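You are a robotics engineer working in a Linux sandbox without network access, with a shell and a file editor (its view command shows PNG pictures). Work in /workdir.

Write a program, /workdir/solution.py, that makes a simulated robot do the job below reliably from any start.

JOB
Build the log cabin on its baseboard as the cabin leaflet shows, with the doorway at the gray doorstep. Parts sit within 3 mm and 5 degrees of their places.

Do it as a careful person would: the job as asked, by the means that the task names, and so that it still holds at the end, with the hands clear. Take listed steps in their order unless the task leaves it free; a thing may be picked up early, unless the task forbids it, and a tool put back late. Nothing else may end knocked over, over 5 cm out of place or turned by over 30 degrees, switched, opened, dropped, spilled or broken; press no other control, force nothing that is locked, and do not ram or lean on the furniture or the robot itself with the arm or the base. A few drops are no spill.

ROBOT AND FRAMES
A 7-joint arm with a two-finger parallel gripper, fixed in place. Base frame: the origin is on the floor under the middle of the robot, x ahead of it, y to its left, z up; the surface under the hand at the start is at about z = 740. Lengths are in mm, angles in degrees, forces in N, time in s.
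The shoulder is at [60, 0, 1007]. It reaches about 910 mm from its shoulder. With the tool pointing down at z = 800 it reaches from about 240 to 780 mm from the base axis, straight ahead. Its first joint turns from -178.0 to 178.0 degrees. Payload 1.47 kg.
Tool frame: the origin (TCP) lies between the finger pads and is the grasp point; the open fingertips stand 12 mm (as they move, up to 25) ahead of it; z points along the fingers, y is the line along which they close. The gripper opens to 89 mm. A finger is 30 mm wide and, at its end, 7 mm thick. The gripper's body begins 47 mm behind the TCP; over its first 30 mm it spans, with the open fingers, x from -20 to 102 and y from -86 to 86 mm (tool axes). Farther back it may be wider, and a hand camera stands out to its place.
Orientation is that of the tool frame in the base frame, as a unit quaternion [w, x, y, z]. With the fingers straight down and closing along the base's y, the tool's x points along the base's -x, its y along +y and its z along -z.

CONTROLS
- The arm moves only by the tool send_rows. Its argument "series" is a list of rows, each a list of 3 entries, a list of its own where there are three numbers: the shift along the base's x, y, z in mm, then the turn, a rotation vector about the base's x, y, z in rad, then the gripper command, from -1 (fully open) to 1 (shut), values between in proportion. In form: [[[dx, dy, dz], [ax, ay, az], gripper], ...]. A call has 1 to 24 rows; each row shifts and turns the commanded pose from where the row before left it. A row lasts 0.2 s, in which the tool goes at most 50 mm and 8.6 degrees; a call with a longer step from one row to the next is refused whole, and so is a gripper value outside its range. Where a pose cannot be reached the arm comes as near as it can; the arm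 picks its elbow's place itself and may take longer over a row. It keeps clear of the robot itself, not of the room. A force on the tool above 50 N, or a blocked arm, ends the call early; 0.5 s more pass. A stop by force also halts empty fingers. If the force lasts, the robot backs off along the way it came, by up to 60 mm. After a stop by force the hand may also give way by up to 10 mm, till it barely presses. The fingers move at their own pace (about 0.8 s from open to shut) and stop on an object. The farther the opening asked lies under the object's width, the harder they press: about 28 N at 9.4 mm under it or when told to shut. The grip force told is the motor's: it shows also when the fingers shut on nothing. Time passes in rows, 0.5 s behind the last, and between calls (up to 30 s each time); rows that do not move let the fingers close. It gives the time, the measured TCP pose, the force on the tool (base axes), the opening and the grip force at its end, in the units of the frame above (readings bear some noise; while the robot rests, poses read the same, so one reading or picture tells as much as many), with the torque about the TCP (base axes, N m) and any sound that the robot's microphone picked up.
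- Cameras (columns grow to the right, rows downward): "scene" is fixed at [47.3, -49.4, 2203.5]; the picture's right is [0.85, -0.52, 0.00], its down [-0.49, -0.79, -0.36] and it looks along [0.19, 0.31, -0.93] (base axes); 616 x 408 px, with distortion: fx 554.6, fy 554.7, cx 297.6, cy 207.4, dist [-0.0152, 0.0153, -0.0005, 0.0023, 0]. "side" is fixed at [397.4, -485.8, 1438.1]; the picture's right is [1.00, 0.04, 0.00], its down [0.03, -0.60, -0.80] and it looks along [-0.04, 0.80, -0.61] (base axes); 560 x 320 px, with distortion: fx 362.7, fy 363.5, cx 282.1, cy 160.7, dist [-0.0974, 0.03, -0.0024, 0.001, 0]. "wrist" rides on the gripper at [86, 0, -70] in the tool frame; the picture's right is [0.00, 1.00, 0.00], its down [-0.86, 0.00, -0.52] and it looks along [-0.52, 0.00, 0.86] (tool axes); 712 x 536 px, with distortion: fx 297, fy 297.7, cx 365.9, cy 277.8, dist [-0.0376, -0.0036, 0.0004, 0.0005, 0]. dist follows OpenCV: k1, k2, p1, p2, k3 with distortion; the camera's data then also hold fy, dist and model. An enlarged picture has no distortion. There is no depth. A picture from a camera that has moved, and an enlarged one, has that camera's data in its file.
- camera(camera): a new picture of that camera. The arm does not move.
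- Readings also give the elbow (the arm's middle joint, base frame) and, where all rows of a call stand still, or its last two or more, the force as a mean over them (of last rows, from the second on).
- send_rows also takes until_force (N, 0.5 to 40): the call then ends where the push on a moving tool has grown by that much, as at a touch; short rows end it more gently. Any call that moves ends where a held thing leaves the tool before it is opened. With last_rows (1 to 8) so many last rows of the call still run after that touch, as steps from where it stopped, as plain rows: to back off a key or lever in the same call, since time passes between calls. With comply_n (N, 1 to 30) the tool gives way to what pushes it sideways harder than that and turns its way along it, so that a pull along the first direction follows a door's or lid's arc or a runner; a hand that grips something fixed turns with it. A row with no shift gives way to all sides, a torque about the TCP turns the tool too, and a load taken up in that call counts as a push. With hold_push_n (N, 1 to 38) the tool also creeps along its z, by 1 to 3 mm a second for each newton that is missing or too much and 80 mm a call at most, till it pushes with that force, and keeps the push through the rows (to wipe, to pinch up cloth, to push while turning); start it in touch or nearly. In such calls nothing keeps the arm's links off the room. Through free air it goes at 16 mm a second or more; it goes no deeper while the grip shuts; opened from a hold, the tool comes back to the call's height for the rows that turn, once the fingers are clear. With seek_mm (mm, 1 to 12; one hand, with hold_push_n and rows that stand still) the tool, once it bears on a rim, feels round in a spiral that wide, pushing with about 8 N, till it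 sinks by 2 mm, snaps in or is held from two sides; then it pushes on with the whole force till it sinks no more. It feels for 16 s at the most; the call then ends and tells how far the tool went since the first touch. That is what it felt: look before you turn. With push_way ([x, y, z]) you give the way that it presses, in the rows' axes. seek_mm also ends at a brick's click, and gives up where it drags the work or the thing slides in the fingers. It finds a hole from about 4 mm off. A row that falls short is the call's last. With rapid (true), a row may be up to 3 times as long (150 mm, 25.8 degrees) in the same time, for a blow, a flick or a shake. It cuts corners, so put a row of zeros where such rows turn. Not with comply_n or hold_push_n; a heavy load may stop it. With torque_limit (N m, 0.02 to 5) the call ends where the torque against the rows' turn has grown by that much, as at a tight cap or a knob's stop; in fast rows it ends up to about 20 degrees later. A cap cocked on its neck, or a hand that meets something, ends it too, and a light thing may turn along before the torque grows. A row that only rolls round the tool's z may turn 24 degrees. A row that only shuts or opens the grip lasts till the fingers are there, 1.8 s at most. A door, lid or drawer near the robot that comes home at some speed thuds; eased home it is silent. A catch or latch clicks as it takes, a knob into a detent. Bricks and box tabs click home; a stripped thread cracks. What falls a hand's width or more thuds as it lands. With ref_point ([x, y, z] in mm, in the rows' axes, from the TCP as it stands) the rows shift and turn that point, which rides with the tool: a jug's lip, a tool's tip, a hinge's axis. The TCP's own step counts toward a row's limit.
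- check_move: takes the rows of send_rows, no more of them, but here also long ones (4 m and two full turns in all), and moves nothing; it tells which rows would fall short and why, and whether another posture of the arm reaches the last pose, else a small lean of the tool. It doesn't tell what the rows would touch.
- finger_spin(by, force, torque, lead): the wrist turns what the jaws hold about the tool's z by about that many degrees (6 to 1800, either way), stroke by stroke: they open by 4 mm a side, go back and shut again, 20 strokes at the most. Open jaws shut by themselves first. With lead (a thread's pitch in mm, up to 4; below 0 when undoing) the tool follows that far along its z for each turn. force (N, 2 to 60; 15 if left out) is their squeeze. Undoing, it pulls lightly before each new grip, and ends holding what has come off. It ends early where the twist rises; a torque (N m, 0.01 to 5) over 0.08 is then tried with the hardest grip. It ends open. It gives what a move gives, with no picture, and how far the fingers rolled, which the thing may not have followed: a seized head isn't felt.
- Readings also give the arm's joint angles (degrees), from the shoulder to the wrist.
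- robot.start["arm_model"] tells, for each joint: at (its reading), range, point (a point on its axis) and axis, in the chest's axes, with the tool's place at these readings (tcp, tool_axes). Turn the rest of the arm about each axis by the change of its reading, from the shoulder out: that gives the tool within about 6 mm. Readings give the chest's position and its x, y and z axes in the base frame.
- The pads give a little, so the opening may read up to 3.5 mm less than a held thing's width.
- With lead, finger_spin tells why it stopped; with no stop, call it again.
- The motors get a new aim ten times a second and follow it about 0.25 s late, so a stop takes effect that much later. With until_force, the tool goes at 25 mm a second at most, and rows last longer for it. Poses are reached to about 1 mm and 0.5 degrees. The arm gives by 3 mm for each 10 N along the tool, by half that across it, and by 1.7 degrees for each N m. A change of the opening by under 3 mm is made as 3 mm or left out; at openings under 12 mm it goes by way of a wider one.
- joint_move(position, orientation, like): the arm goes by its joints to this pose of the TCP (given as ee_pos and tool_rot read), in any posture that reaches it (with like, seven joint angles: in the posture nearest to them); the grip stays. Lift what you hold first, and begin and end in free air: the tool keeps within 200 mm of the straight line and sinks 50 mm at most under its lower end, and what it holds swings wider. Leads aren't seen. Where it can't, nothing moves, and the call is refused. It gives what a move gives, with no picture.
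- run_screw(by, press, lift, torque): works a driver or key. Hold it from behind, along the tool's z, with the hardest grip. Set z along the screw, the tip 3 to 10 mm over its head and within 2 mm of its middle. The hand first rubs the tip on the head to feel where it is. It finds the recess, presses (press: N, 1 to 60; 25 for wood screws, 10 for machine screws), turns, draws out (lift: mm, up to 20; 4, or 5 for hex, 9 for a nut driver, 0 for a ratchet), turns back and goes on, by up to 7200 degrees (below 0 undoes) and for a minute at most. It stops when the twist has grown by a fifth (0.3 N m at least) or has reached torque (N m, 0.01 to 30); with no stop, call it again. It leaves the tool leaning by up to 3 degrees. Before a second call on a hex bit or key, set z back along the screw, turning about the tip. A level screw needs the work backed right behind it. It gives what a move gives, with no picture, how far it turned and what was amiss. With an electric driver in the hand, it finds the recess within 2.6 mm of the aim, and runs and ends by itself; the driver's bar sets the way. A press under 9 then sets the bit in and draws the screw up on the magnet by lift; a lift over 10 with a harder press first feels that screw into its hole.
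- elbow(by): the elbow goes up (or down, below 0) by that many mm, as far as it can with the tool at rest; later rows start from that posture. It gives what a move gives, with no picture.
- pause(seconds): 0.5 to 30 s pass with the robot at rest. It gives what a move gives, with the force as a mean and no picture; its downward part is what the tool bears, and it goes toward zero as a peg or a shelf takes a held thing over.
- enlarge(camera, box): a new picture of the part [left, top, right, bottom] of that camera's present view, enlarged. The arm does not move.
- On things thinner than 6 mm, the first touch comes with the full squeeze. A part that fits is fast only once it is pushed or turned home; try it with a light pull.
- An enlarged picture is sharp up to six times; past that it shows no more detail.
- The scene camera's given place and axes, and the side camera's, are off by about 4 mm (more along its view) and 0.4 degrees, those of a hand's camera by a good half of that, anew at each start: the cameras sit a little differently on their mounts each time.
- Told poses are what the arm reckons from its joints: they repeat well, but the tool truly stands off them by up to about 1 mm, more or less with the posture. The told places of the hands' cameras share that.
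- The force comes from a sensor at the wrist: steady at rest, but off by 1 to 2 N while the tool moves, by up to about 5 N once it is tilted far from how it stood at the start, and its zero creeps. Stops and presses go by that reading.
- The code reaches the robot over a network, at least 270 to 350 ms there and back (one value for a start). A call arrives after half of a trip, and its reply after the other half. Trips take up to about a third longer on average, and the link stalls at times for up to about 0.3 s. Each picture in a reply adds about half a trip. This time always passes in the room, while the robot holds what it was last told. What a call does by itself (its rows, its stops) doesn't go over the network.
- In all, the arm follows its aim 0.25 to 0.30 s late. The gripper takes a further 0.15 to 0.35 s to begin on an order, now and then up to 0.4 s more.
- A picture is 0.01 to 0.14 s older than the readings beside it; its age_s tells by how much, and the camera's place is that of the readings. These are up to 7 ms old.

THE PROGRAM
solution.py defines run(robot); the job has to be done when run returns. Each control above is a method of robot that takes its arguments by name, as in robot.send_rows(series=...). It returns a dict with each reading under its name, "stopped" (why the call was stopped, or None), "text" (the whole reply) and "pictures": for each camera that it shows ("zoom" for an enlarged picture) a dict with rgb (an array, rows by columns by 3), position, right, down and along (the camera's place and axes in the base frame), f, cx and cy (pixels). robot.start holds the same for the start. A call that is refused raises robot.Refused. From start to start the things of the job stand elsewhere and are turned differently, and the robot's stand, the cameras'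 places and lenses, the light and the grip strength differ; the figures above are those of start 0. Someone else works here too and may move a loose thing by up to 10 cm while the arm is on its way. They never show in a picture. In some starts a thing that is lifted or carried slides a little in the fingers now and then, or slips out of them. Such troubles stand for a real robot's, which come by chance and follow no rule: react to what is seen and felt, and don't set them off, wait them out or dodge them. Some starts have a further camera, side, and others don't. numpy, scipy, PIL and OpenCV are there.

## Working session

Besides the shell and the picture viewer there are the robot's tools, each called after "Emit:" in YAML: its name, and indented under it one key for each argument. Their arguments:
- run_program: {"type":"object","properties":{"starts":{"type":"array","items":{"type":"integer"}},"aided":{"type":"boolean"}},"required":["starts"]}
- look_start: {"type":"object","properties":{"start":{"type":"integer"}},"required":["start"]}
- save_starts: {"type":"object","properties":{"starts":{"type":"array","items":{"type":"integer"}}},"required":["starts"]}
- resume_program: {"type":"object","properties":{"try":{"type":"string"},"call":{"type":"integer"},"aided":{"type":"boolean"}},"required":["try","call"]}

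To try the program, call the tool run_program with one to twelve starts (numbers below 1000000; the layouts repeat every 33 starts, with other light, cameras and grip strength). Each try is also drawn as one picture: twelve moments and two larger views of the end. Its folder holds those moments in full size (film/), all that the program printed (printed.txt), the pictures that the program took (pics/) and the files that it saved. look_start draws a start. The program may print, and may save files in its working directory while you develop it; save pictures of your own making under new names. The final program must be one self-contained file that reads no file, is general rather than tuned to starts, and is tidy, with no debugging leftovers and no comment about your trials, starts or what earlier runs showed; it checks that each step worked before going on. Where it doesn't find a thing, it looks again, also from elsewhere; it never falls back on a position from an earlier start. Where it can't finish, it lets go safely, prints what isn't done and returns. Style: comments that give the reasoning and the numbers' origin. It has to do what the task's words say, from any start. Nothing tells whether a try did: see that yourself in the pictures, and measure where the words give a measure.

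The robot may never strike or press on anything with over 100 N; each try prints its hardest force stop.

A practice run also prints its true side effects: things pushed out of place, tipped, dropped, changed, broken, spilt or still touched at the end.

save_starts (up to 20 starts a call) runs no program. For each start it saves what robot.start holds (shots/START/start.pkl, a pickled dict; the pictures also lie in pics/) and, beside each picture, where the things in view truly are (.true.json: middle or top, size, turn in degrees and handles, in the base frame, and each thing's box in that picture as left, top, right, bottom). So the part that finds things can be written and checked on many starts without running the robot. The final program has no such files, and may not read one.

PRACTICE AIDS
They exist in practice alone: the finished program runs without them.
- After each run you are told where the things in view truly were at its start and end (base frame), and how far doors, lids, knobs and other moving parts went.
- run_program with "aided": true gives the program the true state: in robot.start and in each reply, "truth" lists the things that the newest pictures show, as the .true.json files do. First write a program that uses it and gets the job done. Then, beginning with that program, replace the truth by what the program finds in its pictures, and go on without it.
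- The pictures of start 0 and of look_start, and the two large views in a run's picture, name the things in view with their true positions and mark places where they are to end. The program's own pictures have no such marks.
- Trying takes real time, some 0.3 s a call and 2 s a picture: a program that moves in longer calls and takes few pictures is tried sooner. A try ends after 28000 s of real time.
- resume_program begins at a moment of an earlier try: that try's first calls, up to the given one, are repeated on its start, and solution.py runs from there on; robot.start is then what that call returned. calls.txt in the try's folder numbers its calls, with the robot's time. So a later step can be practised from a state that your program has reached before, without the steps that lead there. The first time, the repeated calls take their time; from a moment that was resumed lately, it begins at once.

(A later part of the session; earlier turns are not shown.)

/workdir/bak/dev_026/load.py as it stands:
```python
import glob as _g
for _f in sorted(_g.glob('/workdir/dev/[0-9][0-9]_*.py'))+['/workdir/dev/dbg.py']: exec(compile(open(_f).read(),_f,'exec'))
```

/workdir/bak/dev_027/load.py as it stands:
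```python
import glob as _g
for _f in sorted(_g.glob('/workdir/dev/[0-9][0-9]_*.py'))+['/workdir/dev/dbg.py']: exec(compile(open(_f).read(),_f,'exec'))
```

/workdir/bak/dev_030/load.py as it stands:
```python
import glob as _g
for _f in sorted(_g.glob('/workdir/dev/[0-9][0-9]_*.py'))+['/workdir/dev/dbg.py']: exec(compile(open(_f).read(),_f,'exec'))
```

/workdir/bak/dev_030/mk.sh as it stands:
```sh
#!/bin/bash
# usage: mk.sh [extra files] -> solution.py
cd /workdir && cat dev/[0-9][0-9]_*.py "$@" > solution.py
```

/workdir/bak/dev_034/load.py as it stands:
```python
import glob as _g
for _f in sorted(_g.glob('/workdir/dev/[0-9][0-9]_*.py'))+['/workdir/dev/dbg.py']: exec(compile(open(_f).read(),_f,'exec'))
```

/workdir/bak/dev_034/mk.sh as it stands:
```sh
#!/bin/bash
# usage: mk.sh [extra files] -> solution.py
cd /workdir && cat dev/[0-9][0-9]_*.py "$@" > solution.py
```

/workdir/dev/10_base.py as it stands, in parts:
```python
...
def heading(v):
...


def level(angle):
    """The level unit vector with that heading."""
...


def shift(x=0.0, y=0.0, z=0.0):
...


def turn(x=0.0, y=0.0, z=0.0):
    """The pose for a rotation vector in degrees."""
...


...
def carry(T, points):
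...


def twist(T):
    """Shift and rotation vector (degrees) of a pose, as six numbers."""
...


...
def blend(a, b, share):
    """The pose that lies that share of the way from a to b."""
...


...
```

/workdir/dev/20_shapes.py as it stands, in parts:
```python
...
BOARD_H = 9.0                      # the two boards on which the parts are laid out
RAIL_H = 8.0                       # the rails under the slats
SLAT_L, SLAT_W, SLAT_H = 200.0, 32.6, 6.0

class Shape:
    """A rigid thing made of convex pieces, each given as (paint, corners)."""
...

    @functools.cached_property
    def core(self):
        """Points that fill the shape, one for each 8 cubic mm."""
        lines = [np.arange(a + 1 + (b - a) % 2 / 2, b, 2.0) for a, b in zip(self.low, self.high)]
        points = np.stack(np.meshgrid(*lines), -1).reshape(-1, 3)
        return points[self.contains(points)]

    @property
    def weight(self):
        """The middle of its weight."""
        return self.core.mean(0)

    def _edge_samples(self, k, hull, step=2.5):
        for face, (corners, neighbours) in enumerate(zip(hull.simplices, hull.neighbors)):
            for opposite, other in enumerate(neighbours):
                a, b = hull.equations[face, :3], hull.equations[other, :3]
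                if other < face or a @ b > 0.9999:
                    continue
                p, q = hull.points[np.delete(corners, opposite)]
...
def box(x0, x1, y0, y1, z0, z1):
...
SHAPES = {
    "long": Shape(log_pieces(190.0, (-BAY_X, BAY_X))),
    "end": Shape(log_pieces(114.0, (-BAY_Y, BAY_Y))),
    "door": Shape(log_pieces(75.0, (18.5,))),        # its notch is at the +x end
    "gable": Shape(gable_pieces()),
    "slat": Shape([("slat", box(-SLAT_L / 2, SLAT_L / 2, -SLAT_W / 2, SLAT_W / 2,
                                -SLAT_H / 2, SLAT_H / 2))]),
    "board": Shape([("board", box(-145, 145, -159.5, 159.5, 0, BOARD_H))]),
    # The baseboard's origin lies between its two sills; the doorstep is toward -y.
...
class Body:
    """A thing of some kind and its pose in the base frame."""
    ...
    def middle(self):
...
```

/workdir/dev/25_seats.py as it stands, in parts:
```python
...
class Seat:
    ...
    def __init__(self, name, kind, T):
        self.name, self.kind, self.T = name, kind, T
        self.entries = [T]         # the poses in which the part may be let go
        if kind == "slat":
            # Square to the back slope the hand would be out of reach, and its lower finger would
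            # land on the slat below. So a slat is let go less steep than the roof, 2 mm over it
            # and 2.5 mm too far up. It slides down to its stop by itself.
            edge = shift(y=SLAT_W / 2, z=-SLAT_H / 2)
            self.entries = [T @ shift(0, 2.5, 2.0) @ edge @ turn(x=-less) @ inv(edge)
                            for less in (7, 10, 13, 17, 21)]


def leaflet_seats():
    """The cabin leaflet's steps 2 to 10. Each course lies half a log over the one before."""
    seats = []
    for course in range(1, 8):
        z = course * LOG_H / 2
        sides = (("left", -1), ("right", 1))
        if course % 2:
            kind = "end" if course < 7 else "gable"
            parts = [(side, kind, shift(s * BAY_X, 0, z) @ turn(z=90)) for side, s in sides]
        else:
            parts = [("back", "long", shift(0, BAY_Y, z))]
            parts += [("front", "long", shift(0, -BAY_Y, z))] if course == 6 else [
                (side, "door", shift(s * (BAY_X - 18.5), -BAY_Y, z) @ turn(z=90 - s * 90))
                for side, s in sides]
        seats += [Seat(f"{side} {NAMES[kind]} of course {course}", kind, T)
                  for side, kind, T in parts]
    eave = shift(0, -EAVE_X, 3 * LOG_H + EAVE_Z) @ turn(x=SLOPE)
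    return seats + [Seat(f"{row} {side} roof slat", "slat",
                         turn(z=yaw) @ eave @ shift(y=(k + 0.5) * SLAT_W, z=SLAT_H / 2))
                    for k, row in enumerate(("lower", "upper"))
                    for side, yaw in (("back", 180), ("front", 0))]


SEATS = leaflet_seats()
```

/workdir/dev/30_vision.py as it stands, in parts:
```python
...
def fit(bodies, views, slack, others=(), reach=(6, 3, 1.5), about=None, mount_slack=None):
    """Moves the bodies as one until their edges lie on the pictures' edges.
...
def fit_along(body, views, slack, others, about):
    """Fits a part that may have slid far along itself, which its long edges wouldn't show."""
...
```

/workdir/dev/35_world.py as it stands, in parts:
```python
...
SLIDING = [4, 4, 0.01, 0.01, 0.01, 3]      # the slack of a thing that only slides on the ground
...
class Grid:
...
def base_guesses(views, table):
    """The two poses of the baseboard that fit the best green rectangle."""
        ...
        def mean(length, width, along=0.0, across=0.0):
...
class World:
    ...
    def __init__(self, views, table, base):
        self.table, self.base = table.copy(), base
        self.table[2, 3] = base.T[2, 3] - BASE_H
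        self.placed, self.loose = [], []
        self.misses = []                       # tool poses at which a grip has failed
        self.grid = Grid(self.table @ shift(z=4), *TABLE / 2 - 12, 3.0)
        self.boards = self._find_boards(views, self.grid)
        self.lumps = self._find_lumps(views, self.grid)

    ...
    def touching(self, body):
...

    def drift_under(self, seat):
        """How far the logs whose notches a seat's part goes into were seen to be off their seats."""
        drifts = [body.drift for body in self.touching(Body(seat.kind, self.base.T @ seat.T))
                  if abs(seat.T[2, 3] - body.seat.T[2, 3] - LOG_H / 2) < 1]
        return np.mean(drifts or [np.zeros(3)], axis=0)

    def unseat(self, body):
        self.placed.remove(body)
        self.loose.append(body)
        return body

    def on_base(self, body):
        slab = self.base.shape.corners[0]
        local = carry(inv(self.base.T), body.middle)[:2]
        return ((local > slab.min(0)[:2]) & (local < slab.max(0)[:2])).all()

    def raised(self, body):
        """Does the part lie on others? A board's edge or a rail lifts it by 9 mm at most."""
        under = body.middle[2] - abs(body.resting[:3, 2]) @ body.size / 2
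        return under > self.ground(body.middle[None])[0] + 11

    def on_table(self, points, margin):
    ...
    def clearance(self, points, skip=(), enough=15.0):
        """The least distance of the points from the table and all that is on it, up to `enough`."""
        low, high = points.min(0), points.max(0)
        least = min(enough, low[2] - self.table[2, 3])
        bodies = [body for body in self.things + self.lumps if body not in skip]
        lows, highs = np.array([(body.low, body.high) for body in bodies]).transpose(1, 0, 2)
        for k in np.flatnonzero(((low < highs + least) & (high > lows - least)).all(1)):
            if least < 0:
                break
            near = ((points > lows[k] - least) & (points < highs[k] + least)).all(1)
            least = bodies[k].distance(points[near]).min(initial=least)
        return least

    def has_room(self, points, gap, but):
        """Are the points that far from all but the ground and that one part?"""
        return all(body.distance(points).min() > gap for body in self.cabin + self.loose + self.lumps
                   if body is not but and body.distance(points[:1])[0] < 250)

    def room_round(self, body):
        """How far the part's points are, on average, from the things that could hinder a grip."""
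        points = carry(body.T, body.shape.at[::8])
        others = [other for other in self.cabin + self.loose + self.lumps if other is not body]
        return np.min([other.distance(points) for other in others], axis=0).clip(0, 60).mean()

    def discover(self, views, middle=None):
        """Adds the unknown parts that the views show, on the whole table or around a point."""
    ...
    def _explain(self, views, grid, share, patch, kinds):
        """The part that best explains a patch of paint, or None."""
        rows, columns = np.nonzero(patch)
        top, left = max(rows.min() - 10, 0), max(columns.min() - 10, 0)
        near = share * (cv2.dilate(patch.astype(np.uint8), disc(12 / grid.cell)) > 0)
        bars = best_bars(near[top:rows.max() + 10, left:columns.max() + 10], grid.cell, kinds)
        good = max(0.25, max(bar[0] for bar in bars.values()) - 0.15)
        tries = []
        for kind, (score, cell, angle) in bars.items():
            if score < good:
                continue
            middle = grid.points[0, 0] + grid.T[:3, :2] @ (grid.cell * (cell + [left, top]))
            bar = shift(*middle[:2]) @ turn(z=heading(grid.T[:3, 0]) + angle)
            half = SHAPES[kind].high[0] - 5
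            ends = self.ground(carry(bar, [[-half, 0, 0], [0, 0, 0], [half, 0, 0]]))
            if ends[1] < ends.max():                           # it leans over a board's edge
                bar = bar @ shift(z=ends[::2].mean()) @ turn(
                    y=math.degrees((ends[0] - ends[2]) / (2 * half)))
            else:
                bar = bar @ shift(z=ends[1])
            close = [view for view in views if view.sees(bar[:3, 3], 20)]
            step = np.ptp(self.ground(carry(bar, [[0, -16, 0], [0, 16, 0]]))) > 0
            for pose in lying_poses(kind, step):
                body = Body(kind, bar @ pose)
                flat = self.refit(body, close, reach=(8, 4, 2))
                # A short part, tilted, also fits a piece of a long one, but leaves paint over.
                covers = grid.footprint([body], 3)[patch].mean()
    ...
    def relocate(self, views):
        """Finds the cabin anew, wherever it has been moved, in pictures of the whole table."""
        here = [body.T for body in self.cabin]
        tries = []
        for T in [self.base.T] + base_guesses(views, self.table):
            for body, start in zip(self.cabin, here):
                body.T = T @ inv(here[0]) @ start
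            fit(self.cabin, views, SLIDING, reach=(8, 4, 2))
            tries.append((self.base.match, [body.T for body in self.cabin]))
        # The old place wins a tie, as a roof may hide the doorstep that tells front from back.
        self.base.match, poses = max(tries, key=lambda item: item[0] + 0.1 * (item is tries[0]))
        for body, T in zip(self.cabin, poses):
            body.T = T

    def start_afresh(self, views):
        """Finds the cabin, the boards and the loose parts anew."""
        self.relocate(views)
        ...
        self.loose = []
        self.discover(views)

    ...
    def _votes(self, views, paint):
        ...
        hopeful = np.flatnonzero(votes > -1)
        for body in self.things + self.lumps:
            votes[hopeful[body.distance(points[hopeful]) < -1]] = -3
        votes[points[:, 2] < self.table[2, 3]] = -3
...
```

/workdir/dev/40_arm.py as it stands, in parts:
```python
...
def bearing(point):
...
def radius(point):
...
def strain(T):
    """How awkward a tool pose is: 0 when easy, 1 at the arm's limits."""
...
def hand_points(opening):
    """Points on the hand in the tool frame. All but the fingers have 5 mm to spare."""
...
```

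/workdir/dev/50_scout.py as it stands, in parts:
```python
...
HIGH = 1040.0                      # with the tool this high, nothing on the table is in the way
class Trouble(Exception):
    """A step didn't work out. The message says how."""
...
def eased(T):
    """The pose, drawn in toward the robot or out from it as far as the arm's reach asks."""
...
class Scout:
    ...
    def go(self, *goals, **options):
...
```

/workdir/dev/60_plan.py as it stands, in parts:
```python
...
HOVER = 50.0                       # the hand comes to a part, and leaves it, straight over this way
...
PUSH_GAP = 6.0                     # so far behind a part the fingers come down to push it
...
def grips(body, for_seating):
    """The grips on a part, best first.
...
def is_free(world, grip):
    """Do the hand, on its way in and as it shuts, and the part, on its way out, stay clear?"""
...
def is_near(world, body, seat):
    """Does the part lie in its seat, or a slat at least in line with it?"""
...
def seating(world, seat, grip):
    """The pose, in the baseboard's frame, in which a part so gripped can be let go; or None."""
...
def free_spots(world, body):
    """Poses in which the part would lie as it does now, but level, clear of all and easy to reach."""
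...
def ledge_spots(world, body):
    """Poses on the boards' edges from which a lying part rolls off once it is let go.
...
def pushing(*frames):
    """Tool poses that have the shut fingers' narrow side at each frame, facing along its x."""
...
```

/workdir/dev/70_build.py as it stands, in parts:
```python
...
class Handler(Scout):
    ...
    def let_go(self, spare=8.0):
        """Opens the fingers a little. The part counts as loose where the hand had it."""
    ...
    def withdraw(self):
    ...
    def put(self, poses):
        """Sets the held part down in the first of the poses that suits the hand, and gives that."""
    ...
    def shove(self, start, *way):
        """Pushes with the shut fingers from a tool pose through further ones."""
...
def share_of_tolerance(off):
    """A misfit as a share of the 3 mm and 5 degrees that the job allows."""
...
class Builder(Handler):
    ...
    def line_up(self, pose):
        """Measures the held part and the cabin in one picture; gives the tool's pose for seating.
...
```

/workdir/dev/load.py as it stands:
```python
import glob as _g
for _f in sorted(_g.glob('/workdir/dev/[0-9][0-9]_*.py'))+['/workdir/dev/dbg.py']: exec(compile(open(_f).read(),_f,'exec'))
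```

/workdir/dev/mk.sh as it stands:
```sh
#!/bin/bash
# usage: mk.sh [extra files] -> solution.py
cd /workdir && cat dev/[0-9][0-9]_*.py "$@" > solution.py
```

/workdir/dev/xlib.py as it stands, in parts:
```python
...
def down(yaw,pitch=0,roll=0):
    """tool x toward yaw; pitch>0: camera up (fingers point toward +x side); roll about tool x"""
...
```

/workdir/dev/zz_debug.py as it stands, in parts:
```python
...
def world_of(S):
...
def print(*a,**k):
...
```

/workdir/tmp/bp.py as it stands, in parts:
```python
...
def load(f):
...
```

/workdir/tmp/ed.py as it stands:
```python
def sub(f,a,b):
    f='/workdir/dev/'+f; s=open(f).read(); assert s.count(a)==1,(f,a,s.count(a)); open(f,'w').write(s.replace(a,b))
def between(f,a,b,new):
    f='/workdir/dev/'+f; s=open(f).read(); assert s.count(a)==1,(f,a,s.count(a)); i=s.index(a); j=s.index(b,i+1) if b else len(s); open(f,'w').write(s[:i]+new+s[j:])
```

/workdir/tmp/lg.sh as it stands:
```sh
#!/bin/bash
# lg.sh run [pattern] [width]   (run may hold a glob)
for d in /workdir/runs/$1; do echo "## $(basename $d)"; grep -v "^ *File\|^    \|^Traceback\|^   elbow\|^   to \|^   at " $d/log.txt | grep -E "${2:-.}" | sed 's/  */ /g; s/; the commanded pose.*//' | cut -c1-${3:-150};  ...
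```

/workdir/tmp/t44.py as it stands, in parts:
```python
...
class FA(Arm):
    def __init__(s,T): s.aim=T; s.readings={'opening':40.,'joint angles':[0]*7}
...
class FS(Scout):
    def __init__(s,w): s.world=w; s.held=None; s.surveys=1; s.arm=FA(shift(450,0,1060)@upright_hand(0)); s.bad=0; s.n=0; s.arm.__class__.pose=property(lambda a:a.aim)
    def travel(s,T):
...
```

```bash
cd /workdir; cat > tmp/t46.py <<'EOF'
exec(open('/workdir/dev/load.py').read())
import re
edge = shift(y=SLAT_W / 2, z=-SLAT_H / 2)
def ent(seat,less,m,h): return seat.T @ shift(0, m, h) @ edge @ turn(x=-less) @ inv(edge)
for run in ('034_start7','034_start8','034_start3','034_start27','034_start10','027_start0','027_start2','027_start22'):
    first={}
    for l in open('runs/%s/log.txt'%run):
        m=re.match(r'(\d+) fetch (.*slat)',l)
        if m and m[2] not in first: first[m[2]]=int(m[1])
    out=[]
    for seat in SEATS[16:]:
        w=world_of('runs/%s/s%04d.pkl'%(run,first[seat.name])); b=[x for x in w.loose if x.kind=='slat'][0]; b.match=.7
        g=next(grips(b,True)); row=[]
        for m,h in ((2.5,2),(4,2),(4,3),(5,3),(6,3)):
            ok=[]
            for less in (0,4,7,10,13,17,21):
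                seat.entries=[ent(seat,less,m,h)]
                if seating(w,seat,g) is not None: ok.append(less)
            row.append('%d-%d'%(ok[0],ok[-1]) if ok else '-')
        out.append(' '.join(x.rjust(5) for x in row))
    print(run[4:].ljust(8),' | '.join(out))
EOF
python3 tmp/t46.py
```

```text
start7    0-21  0-21  0-21  0-21  0-21 | 10-21 10-21 10-21 10-21 10-21 |  4-21  4-21  4-21  4-21  4-21 |  7-17  7-21  7-21  7-21  7-21
start8    0-21  0-21  0-21  0-21  0-21 |  0-21  0-21  0-21  0-21  0-21 |  7-21  7-21  7-21  7-21  7-21 |  4-17  4-21  4-21  4-21  4-21
start3    4-21  4-21  4-21  4-21  4-21 |  0-21  0-21  0-21  0-21  0-21 |  4-21  4-21  4-21  4-21  4-21 |  4-21  4-21  4-21  4-21  4-21
start27  17-21 17-21 17-21 17-21 17-21 |  0-21  0-21  0-21  0-21  0-21 | 13-21 10-21 13-21 10-21 10-21 |  4-21  4-21  4-21  4-21  4-21
start10   0-21  0-21  0-21  0-21  0-21 |  0-21  0-21  0-21  0-21  0-21 |  7-21  7-21  4-21  4-21  4-21 |  4-21  4-21  4-21  4-21  4-21
start0    0-21  0-21  0-21  0-21  0-21 |  0-21  0-21  0-21  0-21  0-21 |  4-21  4-21  4-21  4-21  4-21 |  4-21  4-21  4-21  4-21  4-21
start2    0-21  0-21  0-21  0-21  0-21 |  0-21  0-21  0-21  0-21  0-21 |  4-21  4-21  4-21  4-21  4-21 |  7-21  7-21  4-21  4-21  4-21
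start22   0-21  0-21  0-21  0-21  0-21 |  4-21  4-21  4-21  4-21  4-21 |  4-21  4-21  4-21  4-21  4-21 |  4-21  4-21  4-21  4-21  4-21
```

```bash
cd /workdir; cat > tmp/e35.py <<'EOF'
exec(open('/workdir/tmp/ed.py').read())
# ---- shapes, seats
sub('dev/20_shapes.py','''RAIL_H = 8.0                       # the rails under the slats
''','''RAIL_H, RAIL_X = 8.0, 65.0         # the two square rails under the slats, and where they cross them
''')
sub('dev/20_shapes.py','''    "board": Shape(''','''    # The rails' stretch under one slat; the slats are laid out 57 mm apart.
    "rails": Shape([("board", box(-29, 29, y - RAIL_H / 2, y + RAIL_H / 2, 0, RAIL_H))
                    for y in (-RAIL_X, RAIL_X)]),
    "board": Shape(''')
between('dev/25_seats.py','            # Square to the back slope','\n\ndef leaflet_seats','''            # Square to the back slope the hand would be out of reach, and its lower finger would
            # land on the slat below. So a slat is let go less steep than the roof and 2 mm over
            # it, far enough up the slope to fall clear of its stop, to which it then slides.
            edge = shift(y=SLAT_W / 2, z=-SLAT_H / 2)
            self.entries = [T @ shift(0, 3.5 + less / 10, 2.0) @ edge @ turn(x=-less) @ inv(edge)
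                            for less in (7, 10, 13, 17, 21)]
''')
# ---- world
f='dev/35_world.py'
sub(f,'''        self.placed, self.loose = [], []
''','''        self.placed, self.loose, self.rails = [], [], []
''')
sub(f,'''    @property
    def things(self):
        return self.boards + self.cabin + self.loose
''','''    @property
    def obstacles(self):
        return self.cabin + self.loose + self.lumps + self.rails
''')
sub(f,"for body in self.things + self.lumps if body not in skip]","for body in self.boards + self.obstacles if body not in skip]")
sub(f,"        for body in self.things + self.lumps:\n","        for body in self.boards + self.obstacles:\n")
sub(f,"> gap for body in self.cabin + self.loose + self.lumps\n","> gap for body in self.obstacles\n")
sub(f,"for other in self.cabin + self.loose + self.lumps if other is not body]","for other in self.obstacles if other is not body]")
between(f,'    def drift_under','    def unseat','''    def drift_under(self, seat):
        """How far the parts that cross under a seat were seen to be off their own seats."""
        drifts = [body.drift for body in self.touching(Body(seat.kind, self.base.T @ seat.T))
                  if abs(seat.T[:3, 0] @ body.seat.T[:3, 0]) < 0.5]
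        return np.mean(drifts or [np.zeros(3)], axis=0)

    def move_cabin(self, T):
        """Puts the baseboard at T, with all that is built on it."""
        change = T @ inv(self.base.T)
        for body in self.cabin:
            body.T = change @ body.T

    def infer_rails(self):
        """The rails look like the board that they are on, but the slats on them tell their place."""
        for body in self.loose:
            ground = self.ground(body.middle[None])[0]
            if body.kind == "slat" and abs(body.low[2] - ground - RAIL_H) < 1:
                self.rails.append(Body("rails", shift(*body.middle[:2], ground)
                                       @ turn(z=heading(body.T[:3, 1]))))

''')
between(f,'        here = [body.T for body in self.cabin]','    def start_afresh','''        tries = []
        for T in [self.base.T] + base_guesses(views, self.table):
            self.move_cabin(T)
            fit(self.cabin, views, SLIDING, reach=(8, 4, 2))
            fit([self.base], views, SLIDING, self.placed, (4, 2))
            tries.append((self.base.match, self.base.T))
            self.base.T = self.placed[0].T @ inv(self.placed[0].seat.T) if self.placed else T
        # The old place wins a tie, as a roof may hide the doorstep that tells front from back.
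        self.base.match, T = max(tries, key=lambda item: item[0] + 0.1 * (item is tries[0]))
        self.move_cabin(T)

''')
EOF
grep -n "def sub\|def between" -A8 tmp/ed.py | head -30
```

```text
1:def sub(f,a,b):
2-    f='/workdir/dev/'+f; s=open(f).read(); assert s.count(a)==1,(f,a,s.count(a)); open(f,'w').write(s.replace(a,b))
3:def between(f,a,b,new):
4-    f='/workdir/dev/'+f; s=open(f).read(); assert s.count(a)==1,(f,a,s.count(a)); i=s.index(a); j=s.index(b,i+1) if b else len(s); open(f,'w').write(s[:i]+new+s[j:])
```

```bash
cd /workdir; sed -i "s#'dev/#'#g" tmp/e35.py; python3 - <<'EOF'
s=open('/workdir/tmp/e35.py').read()
s=s.replace('''            fit([self.base], views, SLIDING, self.placed, (4, 2))
''','').replace('''            self.base.T = self.placed[0].T @ inv(self.placed[0].seat.T) if self.placed else T
''','')
s+=r"""
# ---- scout
f='50_scout.py'
between(f,'        ways = [[goal]]','        for way in ways:','''        wide = shift(*(450 - radius(middle[:3, 3])) * level(bearing(middle[:3, 3]))) @ middle
        ways = [[goal]]
        for height in np.arange(min(start[2, 3], goal[2, 3]), HIGH + 100, 25.0):
            a, b, c, d = (eased(shift(z=max(0.0, height - T[2, 3])) @ T)
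                          for T in (start, middle, wide, goal))
            ways += [[a, d, goal], [a, b, d, goal], [a, c, d, goal]]
''')
sub(f,'''up, across and down.\"\"\"''','''up, across (or in a bow round the robot) and down.\"\"\"''')
sub(f,'''        self.world.discover(views)
        self.mapped = True''','''        self.world.discover(views)
        self.world.infer_rails()
        self.mapped = True''')
# ---- plan
f='60_plan.py'
sub(f,'def grips(body, for_seating):','def grips(world, body, for_seating):')
sub(f,'''                + 1.5 * spares.index(spare) + wrists[flip] / 200 + flip % 180 / 20)
''','''                + 1.5 * spares.index(spare) + wrists[flip] / 200 + flip % 180 / 20
                + 6 * failures[flip, along])
''')
sub(f,'''    sections = {}
''','''    # Where a grip has failed, something unseen may be in the way.
    failures = {(flip, along): sum(math.dist(carry(body.T @ F, [along, 0, 0])[:2], miss[:2, 3]) < 25
                                   for miss in world.misses)
                for flip, F in frames.items() for along in stations}
    sections = {}
''')
sub(f,'''    return next((grip for grip in grips(body, for_seating=False) if is_free(world, grip)), None)''',
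'''    options = grips(world, body, for_seating=False)
    return next((grip for grip in options if is_free(world, grip)), None)''')
sub(f,'list(grips(body, for_seating=False))','list(grips(world, body, for_seating=False))')
between(f,'def nudging','def pushes','''def nudges(world, body, seat, past):
    \"\"\"The ways on which the shut fingers push a gable or slat along to its seat, or so far past.

    Across the roof a slat goes with the gables, so these are held to less than half the tolerance.
    \"\"\"
    error = (body.T - world.base.T @ seat.T)[:3, 3]
    jobs = {"gable": [(seat, 1.3, past)],
            "slat": [(other, 2.0, 0) for other in SEATS if other.kind == "gable"] + [(seat, 1.6, past)]}
    for pushed, limit, beyond in jobs.get(seat.kind, ()):
        place = world.base.T @ pushed.T
        off = error @ place[:3, 0]
        if abs(off) > limit:
            end = (shift(*place[:3, 3]) @ turn(z=heading(-off * place[:3, 0]))
                   @ shift(SHAPES[pushed.kind].low[0], 0, -4))
            yield pushing(end @ shift(x=-abs(off) - PUSH_GAP), end @ shift(x=beyond))


''')
# ---- build
f='70_build.py'
between(f,'    def put(self, poses):','        self.travel(shift(z=30) @ T)','''    def put(self, spots):
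        \"\"\"Sets the held part down on the first of the spots that suits the hand; gives its pose.

        If none does, the fingers may touch down before the part, which then sinks the last bit.
        \"\"\"
        hand = hand_points(round(self.width + 11))
        for pose, lift, ease in ((pose, *lax) for lax in ((3, 0.8), (12, 0.95))
                                 for pose in spots(self.world, self.held)):
            T = pose @ inv(self.hold)
            way = [shift(z=lift) @ T @ shift(z=-back) for back in (0, 20, HOVER)]
            if all(strain(P) < ease and self.world.clearance(carry(P, hand), (), 2) > 1.3 for P in way):
                break
        else:
            raise Trouble(f"there is no room to set the {self.held.name} down")
''')
sub(f,'self.put(free_spots(self.world, self.held))','self.put(free_spots)')
sub(f,'self.put(free_spots(world, body))','self.put(free_spots)')
sub(f,'self.put(ledge_spots(world, body))','self.put(ledge_spots)')
between(f,'    checked = True ','    def line_up','''    def __init__(self, robot):
        super().__init__(robot)
        self.checked = True        # whether the cabin was looked at since it may have been jogged
        self.settings = collections.Counter()      # how often a part was let go in each seat

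    def find_cabin(self, views, trust=1.0):
        \"\"\"Measures where the cabin stands. Its height is known by touch.

        Only the baseboard is fitted, as walls that have drifted would draw the fit along.
        \"\"\"
        world, before = self.world, self.world.base.T
        fit([world.base], views, [3, 3, 0.01, 0.01, 0.01, 0.7],
            world.placed + world.loose + [self.held] * bool(self.held), (4, 2, 1.2))
        seen, world.base.T = world.base.T, before
        if world.cabin_lost:
            raise Trouble("the baseboard isn't where it was seen")
        moved = np.linalg.norm((seen - before)[:3, 3]) > 2.5       # more than a picture can err
        world.move_cabin(seen if moved else blend(before, seen, trust))

''')
sub(f,'''        # This one slanting view puts the cabin some 0.5 mm too far off, so it counts by half.
        self.find_cabin([view], 0.5)''','''        # One slanting view errs by some 0.5 mm, nearly as much as the arm, so it counts in part.
        self.find_cabin([view], 0.6)''')
sub(f,'''        return world.base.T @ pose @ inv(self.hold)

    def set_in''','''        # The blur round a part's end makes it seem 0.4 mm farther ahead than it is.
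        return world.base.T @ pose @ inv(self.hold) @ shift(x=0.4)

    def set_in''')
sub(f,'''            T = self.line_up(shift(*share * drift) @ pose @ shift(along, across))
''','''            aim = shift(*share * drift) @ pose @ shift(along, across)
            T = self.line_up(aim)
''')
sub(f,'''                body = self.let_go()
                self.withdraw()
                return body
''','''                if depth:
                    self.draw_to(T[:3, 3] + self.world.base.T[:3, :3] @ (pose - aim)[:3, 3])
                self.settings[seat] += 1
                body = self.let_go()
                self.withdraw()
                return body
''')
sub(f,'''    def misfit(self''','''    def draw_to(self, point):
        \"\"\"Draws a part that has sunk in sideways to its true place; the wall below follows.\"\"\"
        way = (point - self.arm.pose[:3, 3]) * [1, 1, 0]
        if np.linalg.norm(way) > 0.5:
            self.go(shift(*way) @ self.arm.aim, step=2.0)

    def misfit(self''')
between(f,'        body.T, slack = place,','    def check_cabin','''        body.T = place
        if seat.kind == "slat":
            fit_along(body, views, [3, 3, 3, 3, 2, 2], world.cabin, None)
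        else:
            fit([body], views, [3, 3, 3, 0.3, 2, 2], world.cabin, (5, 2.5, 1.2))
        if body.match < 0.4:
            raise Trouble(f"the {seat.name} isn't to be seen in its seat")
        return twist(inv(place) @ body.T)

    def accept(self, body, seat, strict=False):
        \"\"\"Counts the part as built in if it is seen in its seat, after a nudge if need be.\"\"\"
        world = self.world
        off = self.misfit(body, seat)
        for past in (0, 1, 2):
            ways = list(nudges(world, body, seat, past))
            if not ways or share_of_tolerance(off * [0, 1, 1, 1, 1, 1]) > 1.5:
                break
            for way in ways:
                self.shove(*way)
            off = self.misfit(body, seat)
        body.error = share_of_tolerance(off)
        # The measurement is good to about 0.5 mm, so a strict look keeps that in hand. A slat that
        # lies flat against its stop would gain nothing by being set anew.
        if body.error > (1.5 if seat.kind == "slat" else 0.83 if strict else 1.0):
            return False
        world.loose.remove(body)
        world.placed.append(body)
        body.seat = seat
        if seat.kind != "slat":
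            body.drift = (inv(world.base.T) @ body.T - seat.T)[:3, 3] * [1, 1, 0]
            body.T = world.base.T @ seat.T
        return True

''')
sub(f,'body.seat, limit=1.0)','body.seat)')
sub(f,'''        if strays and is_near(world, body, seat) and self.accept(body, seat):
            return None
        for grip in grips(body, for_seating=True)''','''        strict = self.settings[seat] < 2
        if strays and is_near(world, body, seat) and self.accept(body, seat, strict):
            return None
        for grip in grips(world, body, for_seating=True)''')
sub(f,'self.accept(self.set_in(seat, pose), seat)','self.accept(self.set_in(seat, pose), seat, strict)')
between(f,'    if builder.undone:\n        print',None,'''    faults = [f"the {seat.name} isn't in" for seat in builder.undone]
    if builder.mapped:
        faults += [f"the {body.seat.name} is off its place" for body in builder.world.placed
                   if body.error > 1]
    if not (faults or builder.checked):
        faults = ["the roof didn't get its last look"]
    print("Not done: " + "; ".join(faults) + "." if faults else
          "The cabin is built; each part was seen in its seat.")
''')
sub('20_shapes.py','''        self.drift = np.zeros(3)   # how far it was seen off that, in the baseboard's axes
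''','''        self.drift = np.zeros(3)   # how far it was seen off that, in the baseboard's axes
        self.error = 0.0           # the same, as a share of the tolerance
''')
# ---- debug helpers
for f in ('zz_debug.py','dbg.py'):
    sub(f,"for k in ('placed','loose','boards','lumps'): setattr(w,k,[Body(a,T,None if P is None else Shape([('table',P)])) for a,T,P in S[k]])",
          "for k in ('placed','loose','boards','lumps','rails'): setattr(w,k,[Body(a,T,None if P is None else Shape([('table',P)])) for a,T,P in S.get(k,[])])\n    for b,d in zip(w.placed,S.get('drifts',[])): b.drift=d")
sub('zz_debug.py',"lumps=pk(w.lumps),","lumps=pk(w.lumps),rails=pk(w.rails),drifts=[b.drift for b in w.placed],")
sub('zz_debug.py',"self.surveys=1; self.mapped=True","self.surveys=1; self.mapped=True; self.checked=True; self.settings=collections.Counter()")
sub('zz_debug.py',"'lumps',len(w.lumps),","'lumps',len(w.lumps),'rails',len(w.rails),")
"""
open('/workdir/tmp/e35.py','w').write(s)
EOF
python3 tmp/e35.py && sed -i 's/grips(b,True)/grips(w,b,True)/' tmp/t46.py && grep -n "grips(" tmp/t35.py; python3 tmp/t44.py 034_start7; python3 tmp/t46.py | head -2
```

```text
034_start7 100 0
start7    0-21  0-21  0-21  0-21  0-21 | 10-21 10-21 10-21 10-21 10-21 |  4-21  4-21  4-21  4-21  4-21 |  7-17  7-21  7-21  7-21  7-21
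start8    0-21  0-21  0-21  0-21  0-21 |  0-21  0-21  0-21  0-21  0-21 |  7-21  7-21  7-21  7-21  7-21 |  4-17  4-21  4-21  4-21  4-21
```

```bash
cd /workdir; dev/mk.sh dev/zz_debug.py; python3 -c "import ast;ast.parse(open('solution.py').read())"
```

```text
(no output)
```

Emit:
run_program:
  starts: [32,8,29,7]

```text
start 32: the program ran to its end; ended at 1691 s after 940 calls; force stops 0; side effects: none; picture: runs/035_start32/film.png
truly, at the start (base frame, mm): cabin baseboard middle [385.0, 474.0, 755.0], turned -44.0 degrees; end wall log middle [-24.0, 662.0, 759.0], turned -49.0 degrees; end wall log middle [123.0, 536.0, 759.0], turned -47.0 degrees; doorway log middle [258.0, 612.0, 759.0], turned 43.0 degrees; doorway log middle [349.0, 676.0, 759.0], turned -114.0 degrees; long wall log middle [145.0, 711.0, 759.0], turned -47.0 degrees; end wall log middle [57.0, 674.0, 759.0], turned -47.0 degrees; end wall log middle [156.0, 567.0, 759.0], turned -47.0 degrees; doorway log middle [655.0, 79.0, 747.0], turned -131.0 degrees; doorway log middle [713.0, 242.0, 759.0], turned -44.0 degrees; long wall log middle [178.0, 742.0, 759.0], turned -47.0 degrees; end wall log middle [90.0, 705.0, 759.0], turned -47.0 degrees; end wall log middle [189.0, 598.0, 759.0], turned -47.0 degrees; long wall log middle [211.0, 773.0, 759.0], turned -47.0 degrees; long wall log middle [244.0, 803.0, 759.0], turned -47.0 degrees; cabin gable middle [617.0, 344.0, 775.0], turned -47.0 degrees
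truly, at the end (base frame, mm): cabin baseboard middle [385.0, 474.0, 755.0], turned -44.0 degrees; end wall log middle [446.0, 427.0, 790.0], turned -134.0 degrees; end wall log middle [337.0, 532.0, 771.0], turned -134.0 degrees; doorway log middle [324.0, 492.0, 780.0], turned -44.0 degrees; doorway log middle [323.0, 492.0, 800.0], turned -44.0 degrees; long wall log middle [418.0, 506.0, 780.0], turned 136.0 degrees; end wall log middle [336.0, 532.0, 809.0], turned -134.0 degrees; end wall log middle [446.0, 427.0, 771.0], turned -135.0 degrees; doorway log middle [405.0, 413.0, 800.0], turned 136.0 degrees; doorway log middle [406.0, 412.0, 780.0], turned 136.0 degrees; long wall log middle [417.0, 507.0, 800.0], turned 136.0 degrees; end wall log middle [445.0, 426.0, 809.0], turned -135.0 degrees; end wall log middle [336.0, 532.0, 790.0], turned -133.0 degrees; long wall log middle [418.0, 506.0, 819.0], turned -44.0 degrees; long wall log middle [364.0, 452.0, 819.0], turned -44.0 degrees; cabin gable middle [336.0, 532.0, 845.0], turned 46.0 degrees
With 9 parts to go: the end log isn't where it was seen.
With 9 parts to go: the end log isn't where it was seen.
The cabin is built; each part was seen in its seat.

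start 8: the program ran to its end; ended at 1646 s after 963 calls; force stops 0; side effects: none; picture: runs/035_start8/film.png
truly, at the start (base frame, mm): cabin baseboard middle [318.0, 417.0, 755.0], turned -45.0 degrees; end wall log middle [-83.0, 587.0, 759.0], turned -47.0 degrees; end wall log middle [56.0, 463.0, 759.0], turned -45.0 degrees; doorway log middle [188.0, 544.0, 759.0], turned 45.0 degrees; doorway log middle [258.0, 615.0, 759.0], turned 45.0 degrees; long wall log middle [71.0, 639.0, 759.0], turned -45.0 degrees; end wall log middle [-16.0, 598.0, 759.0], turned -45.0 degrees; end wall log middle [88.0, 495.0, 759.0], turned -45.0 degrees; doorway log middle [524.0, 40.0, 759.0], turned 49.0 degrees; doorway log middle [591.0, 115.0, 759.0], turned 49.0 degrees; long wall log middle [103.0, 671.0, 759.0], turned -45.0 degrees; end wall log middle [16.0, 630.0, 759.0], turned -45.0 degrees; end wall log middle [119.0, 527.0, 759.0], turned -45.0 degrees; long wall log middle [134.0, 703.0, 759.0], turned -45.0 degrees; long wall log middle [166.0, 735.0, 759.0], turned -45.0 degrees; cabin gable middle [534.0, 292.0, 775.0], turned -41.0 degrees
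truly, at the end (base frame, mm): cabin baseboard middle [318.0, 417.0, 755.0], turned -45.0 degrees; end wall log middle [271.0, 476.0, 809.0], turned -135.0 degrees; end wall log middle [271.0, 477.0, 771.0], turned -135.0 degrees; doorway log middle [256.0, 436.0, 800.0], turned -45.0 degrees; doorway log middle [338.0, 355.0, 800.0], turned 136.0 degrees; long wall log middle [351.0, 450.0, 780.0], turned 135.0 degrees; end wall log middle [378.0, 370.0, 790.0], turned -135.0 degrees; end wall log middle [378.0, 370.0, 771.0], turned -135.0 degrees; doorway log middle [256.0, 437.0, 780.0], turned -44.0 degrees; doorway log middle [338.0, 355.0, 780.0], turned 135.0 degrees; long wall log middle [351.0, 450.0, 800.0], turned 135.0 degrees; end wall log middle [378.0, 369.0, 809.0], turned -134.0 degrees; end wall log middle [270.0, 477.0, 790.0], turned -135.0 degrees; long wall log middle [351.0, 449.0, 819.0], turned 135.0 degrees; long wall log middle [297.0, 395.0, 819.0], turned 135.0 degrees; cabin gable middle [271.0, 476.0, 845.0], turned 45.0 degrees
With 12 parts to go: stopped in row 4: the held thing left the tool; the commanded pose is now the measured one.
With 3 parts to go: stopped in row 4: the held thing left the tool; the commanded pose is now the measured one.
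With 1 parts to go: stopped in row 8: the held thing left the tool; the commanded pose is now the measured one.
The cabin is built; each part was seen in its seat.

start 29: the program ran to its end; ended at 1751 s after 991 calls; force stops 0; side effects: none; picture: runs/035_start29/film.png
truly, at the start (base frame, mm): cabin baseboard middle [464.0, 62.0, 755.0], turned -90.0 degrees; end wall log middle [341.0, 547.0, 747.0], turned 173.0 degrees; end wall log middle [315.0, 302.0, 759.0], turned -90.0 degrees; doorway log middle [454.0, 244.0, 759.0], turned 69.0 degrees; doorway log middle [592.0, 251.0, 759.0], turned -73.0 degrees; long wall log middle [450.0, 415.0, 759.0], turned -90.0 degrees; end wall log middle [360.0, 448.0, 759.0], turned -90.0 degrees; end wall log middle [360.0, 302.0, 759.0], turned -90.0 degrees; doorway log middle [336.0, -336.0, 759.0], turned 1.0 degrees; doorway log middle [434.0, -365.0, 759.0], turned -54.0 degrees; long wall log middle [495.0, 415.0, 759.0], turned -90.0 degrees; end wall log middle [405.0, 448.0, 759.0], turned -90.0 degrees; end wall log middle [405.0, 302.0, 759.0], turned -90.0 degrees; long wall log middle [540.0, 415.0, 759.0], turned -90.0 degrees; long wall log middle [585.0, 415.0, 759.0], turned -90.0 degrees; cabin gable middle [528.0, -173.0, 775.0], turned -89.0 degrees
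truly, at the end (base frame, mm): cabin baseboard middle [464.0, 62.0, 755.0], turned -90.0 degrees; end wall log middle [472.0, -14.0, 809.0], turned 0.0 degrees; end wall log middle [472.0, 138.0, 771.0], turned -180.0 degrees; doorway log middle [434.0, 4.0, 780.0], turned 90.0 degrees; doorway log middle [434.0, 4.0, 800.0], turned 90.0 degrees; long wall log middle [510.0, 62.0, 780.0], turned 90.0 degrees; end wall log middle [472.0, -14.0, 790.0], turned 180.0 degrees; end wall log middle [472.0, -14.0, 771.0], turned -180.0 degrees; doorway log middle [434.0, 119.0, 780.0], turned -90.0 degrees; doorway log middle [434.0, 120.0, 800.0], turned -90.0 degrees; long wall log middle [510.0, 61.0, 800.0], turned 90.0 degrees; end wall log middle [472.0, 138.0, 809.0], turned 180.0 degrees; end wall log middle [473.0, 138.0, 790.0], turned 179.0 degrees; long wall log middle [510.0, 61.0, 819.0], turned 90.0 degrees; long wall log middle [435.0, 62.0, 819.0], turned 90.0 degrees; cabin gable middle [473.0, 138.0, 845.0], turned 0.0 degrees
With 19 parts to go: the fingers shut to 0 mm on the end log.
With 19 parts to go: the end log isn't where it was seen.
With 9 parts to go: the right end log of course 5 doesn't go in.
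With 9 parts to go: stopped in row 4: the held thing left the tool; the commanded pose is now the measured one.
The cabin is built; each part was seen in its seat.

start 7: the program ran to its end; ended at 1700 s after 1002 calls; force stops 0; side effects: none; picture: runs/035_start7/film.png
truly, at the start (base frame, mm): cabin baseboard middle [399.0, -50.0, 755.0], turned -101.0 degrees; end wall log middle [269.0, 334.0, 759.0], turned -88.0 degrees; end wall log middle [274.0, 188.0, 759.0], turned -88.0 degrees; doorway log middle [425.0, 156.0, 759.0], turned 2.0 degrees; doorway log middle [525.0, 159.0, 759.0], turned 2.0 degrees; long wall log middle [405.0, 306.0, 759.0], turned -88.0 degrees; end wall log middle [314.0, 400.0, 759.0], turned -86.0 degrees; end wall log middle [313.0, 197.0, 759.0], turned -84.0 degrees; doorway log middle [235.0, -482.0, 755.0], turned 132.0 degrees; doorway log middle [381.0, -471.0, 759.0], turned 35.0 degrees; long wall log middle [450.0, 307.0, 759.0], turned -88.0 degrees; end wall log middle [359.0, 337.0, 759.0], turned -88.0 degrees; end wall log middle [364.0, 191.0, 759.0], turned -88.0 degrees; long wall log middle [495.0, 308.0, 759.0], turned -88.0 degrees; long wall log middle [548.0, 398.0, 759.0], turned 76.0 degrees; cabin gable middle [492.0, -302.0, 775.0], turned -85.0 degrees
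truly, at the end (base frame, mm): cabin baseboard middle [452.0, -56.0, 755.0], turned -100.0 degrees; end wall log middle [447.0, -132.0, 790.0], turned 170.0 degrees; end wall log middle [473.0, 17.0, 771.0], turned 171.0 degrees; doorway log middle [432.0, 5.0, 780.0], turned -100.0 degrees; doorway log middle [413.0, -108.0, 780.0], turned 79.0 degrees; long wall log middle [497.0, -64.0, 780.0], turned 80.0 degrees; end wall log middle [447.0, -132.0, 809.0], turned 170.0 degrees; end wall log middle [447.0, -132.0, 771.0], turned 171.0 degrees; doorway log middle [432.0, 5.0, 800.0], turned -99.0 degrees; doorway log middle [413.0, -107.0, 800.0], turned 80.0 degrees; long wall log middle [497.0, -64.0, 800.0], turned 80.0 degrees; end wall log middle [472.0, 17.0, 809.0], turned 170.0 degrees; end wall log middle [473.0, 18.0, 790.0], turned 170.0 degrees; long wall log middle [497.0, -64.0, 819.0], turned -100.0 degrees; long wall log middle [422.0, -51.0, 819.0], turned -100.0 degrees; cabin gable middle [472.0, 17.0, 845.0], turned -10.0 degrees
With 20 parts to go: the fingers didn't meet the baseboard.
With 16 parts to go: the doorway log has slid in the fingers.
With 8 parts to go: stopped in row 4: the held thing left the tool; the commanded pose is now the measured one.
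With 8 parts to go: the long log has slid in the fingers.
The cabin is built; each part was seen in its seat.
```

```bash
cd /workdir; python3 tmp/dr.py "035*"; tmp/lg.sh "035_*" "== .*slat|shove|TROUBLE|^ *h [3-9]" 130
```

```text
035_start29  x -0.9 -0.2  0.1 -1.5  0.7  0.1  0.5  0.7 -0.7  0.0 -0.3  1.1  0.3  0.2 -0.4  0.8  0.4 -0.5  0.6  0.0
             y  0.1  0.7 -1.3 -0.9 -0.4  0.3 -0.4 -1.1  0.1 -0.1 -0.8  0.4 -1.7 -0.7  0.2 -0.0 -0.2  0.1  0.9  0.0
035_start32  x -0.1  0.6  1.0  1.4 -0.5 -0.1  0.5 -0.5  1.1  0.0 -1.0 -0.6 -1.0 -0.1 -0.1  0.2 -0.2  0.7 -0.7  2.3
             y  0.0 -1.0 -1.0 -0.6  0.1 -0.9 -0.8  0.5 -1.1  0.4 -1.7 -1.1 -2.3  0.5  0.1 -1.1 -0.1  0.2 -0.8 -0.1
035_start7   x -0.3  0.7 -1.0  0.8 -0.4 -0.7  0.8 -0.9  0.2 -1.2  0.8  0.2 -0.3 -0.7 -0.3  0.1 -1.6  0.5 -0.3  0.5
             y -0.7 -0.7 -0.2  0.3  0.5 -0.4 -0.9 -0.2 -0.1  0.1 -0.5 -1.0 -0.4 -0.9 -0.5 -0.1 -0.5 -0.1 -0.9 -0.4
035_start8   x -0.2  0.7 -0.5 -0.7  0.5 -0.9  0.6 -0.6 -0.4 -0.5  0.4  0.2  0.3  1.7  0.3  0.3 -0.5  0.5 -0.2  1.5
             y  0.2  0.4 -0.3  0.7  0.4 -0.3 -0.5 -0.2  0.1  0.0 -1.0 -0.2 -0.2 -0.7 -0.0 -0.8 -0.6  0.2  1.3  0.7
                 le   re   bl   ld   rd   le   re   bl   ld   rd   le   re   bl   fl   lg   rg   ls   ls   us   us
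## 035_start29
TROUBLE With 19 parts to go: the fingers shut to 0 mm on the end log.
TROUBLE With 19 parts to go: the end log isn't where it was seen.
 h 3.9 True
 h 4.0 True
 h 3.0 True
 h 3.9 True
 h 4.4 True
 h 4.5 True
TROUBLE With 9 parts to go: the right end log of course 5 doesn't go in.
TROUBLE With 9 parts to go: stopped in row 4: the held thing left the tool
870 == lower back roof slat off 0.24 [-0.4 0.2 0. 1.2 -0.1 -0. ] m 0.72 t 1540
903 == lower front roof slat off 0.25 [-0.5 0.1 0. 1.3 -0. -0.1] m 0.72 t 1601
934 == upper back roof slat off 0.47 [-0.6 -0.4 1.2 -0.3 -0.3 0.1] m 0.64 t 1657
966 == upper front roof slat off 0.35 [-0. 0.3 0.5 -1.7 0.2 -0.3] m 0.68 t 1716
972 == lower back roof slat off 0.47 [-0.3 0.3 0.1 2.3 -0.1 -0. ] m 0.75 t 1725
978 == lower front roof slat off 0.46 [-0.3 0.1 0.5 2.3 0.1 -0.1] m 0.75 t 1733
984 == upper back roof slat off 0.46 [-0.3 -0.9 1. 2. -0. -0. ] m 0.59 t 1741
990 == upper front roof slat off 0.32 [-0. 0.3 0.4 -1.6 0.3 -0.3] m 0.69 t 1749
## 035_start32
 h 4.0 True
 h 3.4 True
TROUBLE With 9 parts to go: the end log isn't where it was seen.
TROUBLE With 9 parts to go: the end log isn't where it was seen.
786 == lower back roof slat off 0.30 [ 0.2 0.3 0.4 1.5 0.1 -0.2] m 0.70 t 1416
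817 == lower front roof slat off 0.29 [ 0.7 0.2 -0.1 1.4 -0.2 -0.1] m 0.77 t 1477
850 == upper back roof slat off 0.33 [ 0.7 0.7 -0.3 1.5 -0.2 -0.1] m 0.66 t 1536
882 == upper front roof slat off 0.77 [ 2.3 -0. 0.3 -0.2 -0.2 0.2] m 0.73 t 1597
890 shove [467.4 381.2 884. ] [461.4 387. 884. ]
897 == upper front roof slat off 0.60 [ 1.7 -0.4 0.1 1.6 -0.2 -0.1] m 0.70 t 1624
906 shove [467.8 382. 884. ] [461.5 388.1 884. ]
913 == upper front roof slat off 0.38 [-0. 0.5 0.1 1.9 -0.3 0.1] m 0.72 t 1653
919 == lower back roof slat off 0.37 [ 0.3 -1. 0.4 1.7 -0. -0.1] m 0.66 t 1661
926 == lower front roof slat off 0.26 [ 0.6 -0. -0.5 1. -0.2 -0.1] m 0.81 t 1671
933 == upper back roof slat off 0.40 [ 0.9 0.1 -0.7 2. -0. -0.2] m 0.61 t 1680
939 == upper front roof slat off 0.33 [-0.1 -0.1 -0. 1.6 -0.2 0.2] m 0.72 t 1689
## 035_start7
TROUBLE With 20 parts to go: the fingers didn't meet the baseboard.
TROUBLE With 16 parts to go: the doorway log has slid in the fingers.
 h 3.8 True
 h 4.9 True
TROUBLE With 8 parts to go: stopped in row 4: the held thing left the tool
TROUBLE With 8 parts to go: the long log has slid in the fingers.
 h 3.9 True
876 == lower back roof slat off 0.55 [ 1.6 0.5 -0.2 1.4 0.1 0.1] m 0.76 t 1492
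910 == lower front roof slat off 0.26 [0.5 0.2 0.5 1.2 0.2 0.1] m 0.78 t 1551
943 == upper back roof slat off 0.41 [0.3 1.2 0.2 1.8 0. 0.1] m 0.72 t 1608
976 == upper front roof slat off 0.31 [ 0.5 -0.5 0. -1.5 0.2 -0.1] m 0.70 t 1666
982 == lower back roof slat off 0.54 [ 1.5 0.5 -0.4 1.5 0. 0.1] m 0.78 t 1674
988 == lower front roof slat off 0.34 [ 0.4 -0.2 0.1 1.7 0.2 0. ] m 0.79 t 1682
994 == upper back roof slat off 0.39 [ 0.5 -0.8 0.5 1.9 -0. 0.1] m 0.68 t 1689
1001 == upper front roof slat off 0.28 [ 0.4 -0.4 0.4 -1.4 0.2 -0. ] m 0.72 t 1698
## 035_start8
TROUBLE With 12 parts to go: stopped in row 4: the held thing left the tool
 h 5.4 True
 h 5.5 True
686 == lower back roof slat off 0.48 [ 0.5 1.1 0.8 1.6 -0.1 -0.1] m 0.75 t 1187
TROUBLE With 3 parts to go: stopped in row 4: the held thing left the tool
790 == lower front roof slat off 0.29 [ 0.5 0.3 0.2 1.4 -0.1 -0.2] m 0.77 t 1366
796 == lower back roof slat off 0.28 [ 0.5 0.7 0.2 1.4 -0.2 -0.1] m 0.75 t 1375
802 == lower front roof slat off 0.29 [ 0.6 0.4 0.2 1.4 -0.1 -0.2] m 0.77 t 1383
834 == upper back roof slat off 0.51 [ 0.2 -0.7 1.4 2.1 -0.1 -0.1] m 0.67 t 1440
TROUBLE With 1 parts to go: stopped in row 8: the held thing left the tool
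891 == lower back roof slat off 0.23 [ 0.5 0.4 -0.1 0.9 -0.1 -0.1] m 0.77 t 1534
898 == lower front roof slat off 0.33 [ 0.5 0.7 0.5 1.5 -0.1 -0.2] m 0.76 t 1543
905 == upper back roof slat off 0.55 [ 0.2 1.6 0.5 2. -0.1 -0.2] m 0.61 t 1553
937 == upper front roof slat off 0.57 [ 1.5 0.8 -0.1 1.9 -0.1 -0.2] m 0.69 t 1610
943 == lower back roof slat off 0.25 [ 0.5 0.5 -0.2 1.2 -0.1 -0.2] m 0.78 t 1619
950 == lower front roof slat off 0.24 [ 0.6 0.4 -0.1 0.7 -0.1 -0.2] m 0.79 t 1628
956 == upper back roof slat off 0.53 [ 0.2 -0.9 1.3 2. -0.2 -0.1] m 0.60 t 1636
962 == upper front roof slat off 0.58 [ 1.5 0.8 -0.1 1.9 -0.1 -0.2] m 0.67 t 1644
```

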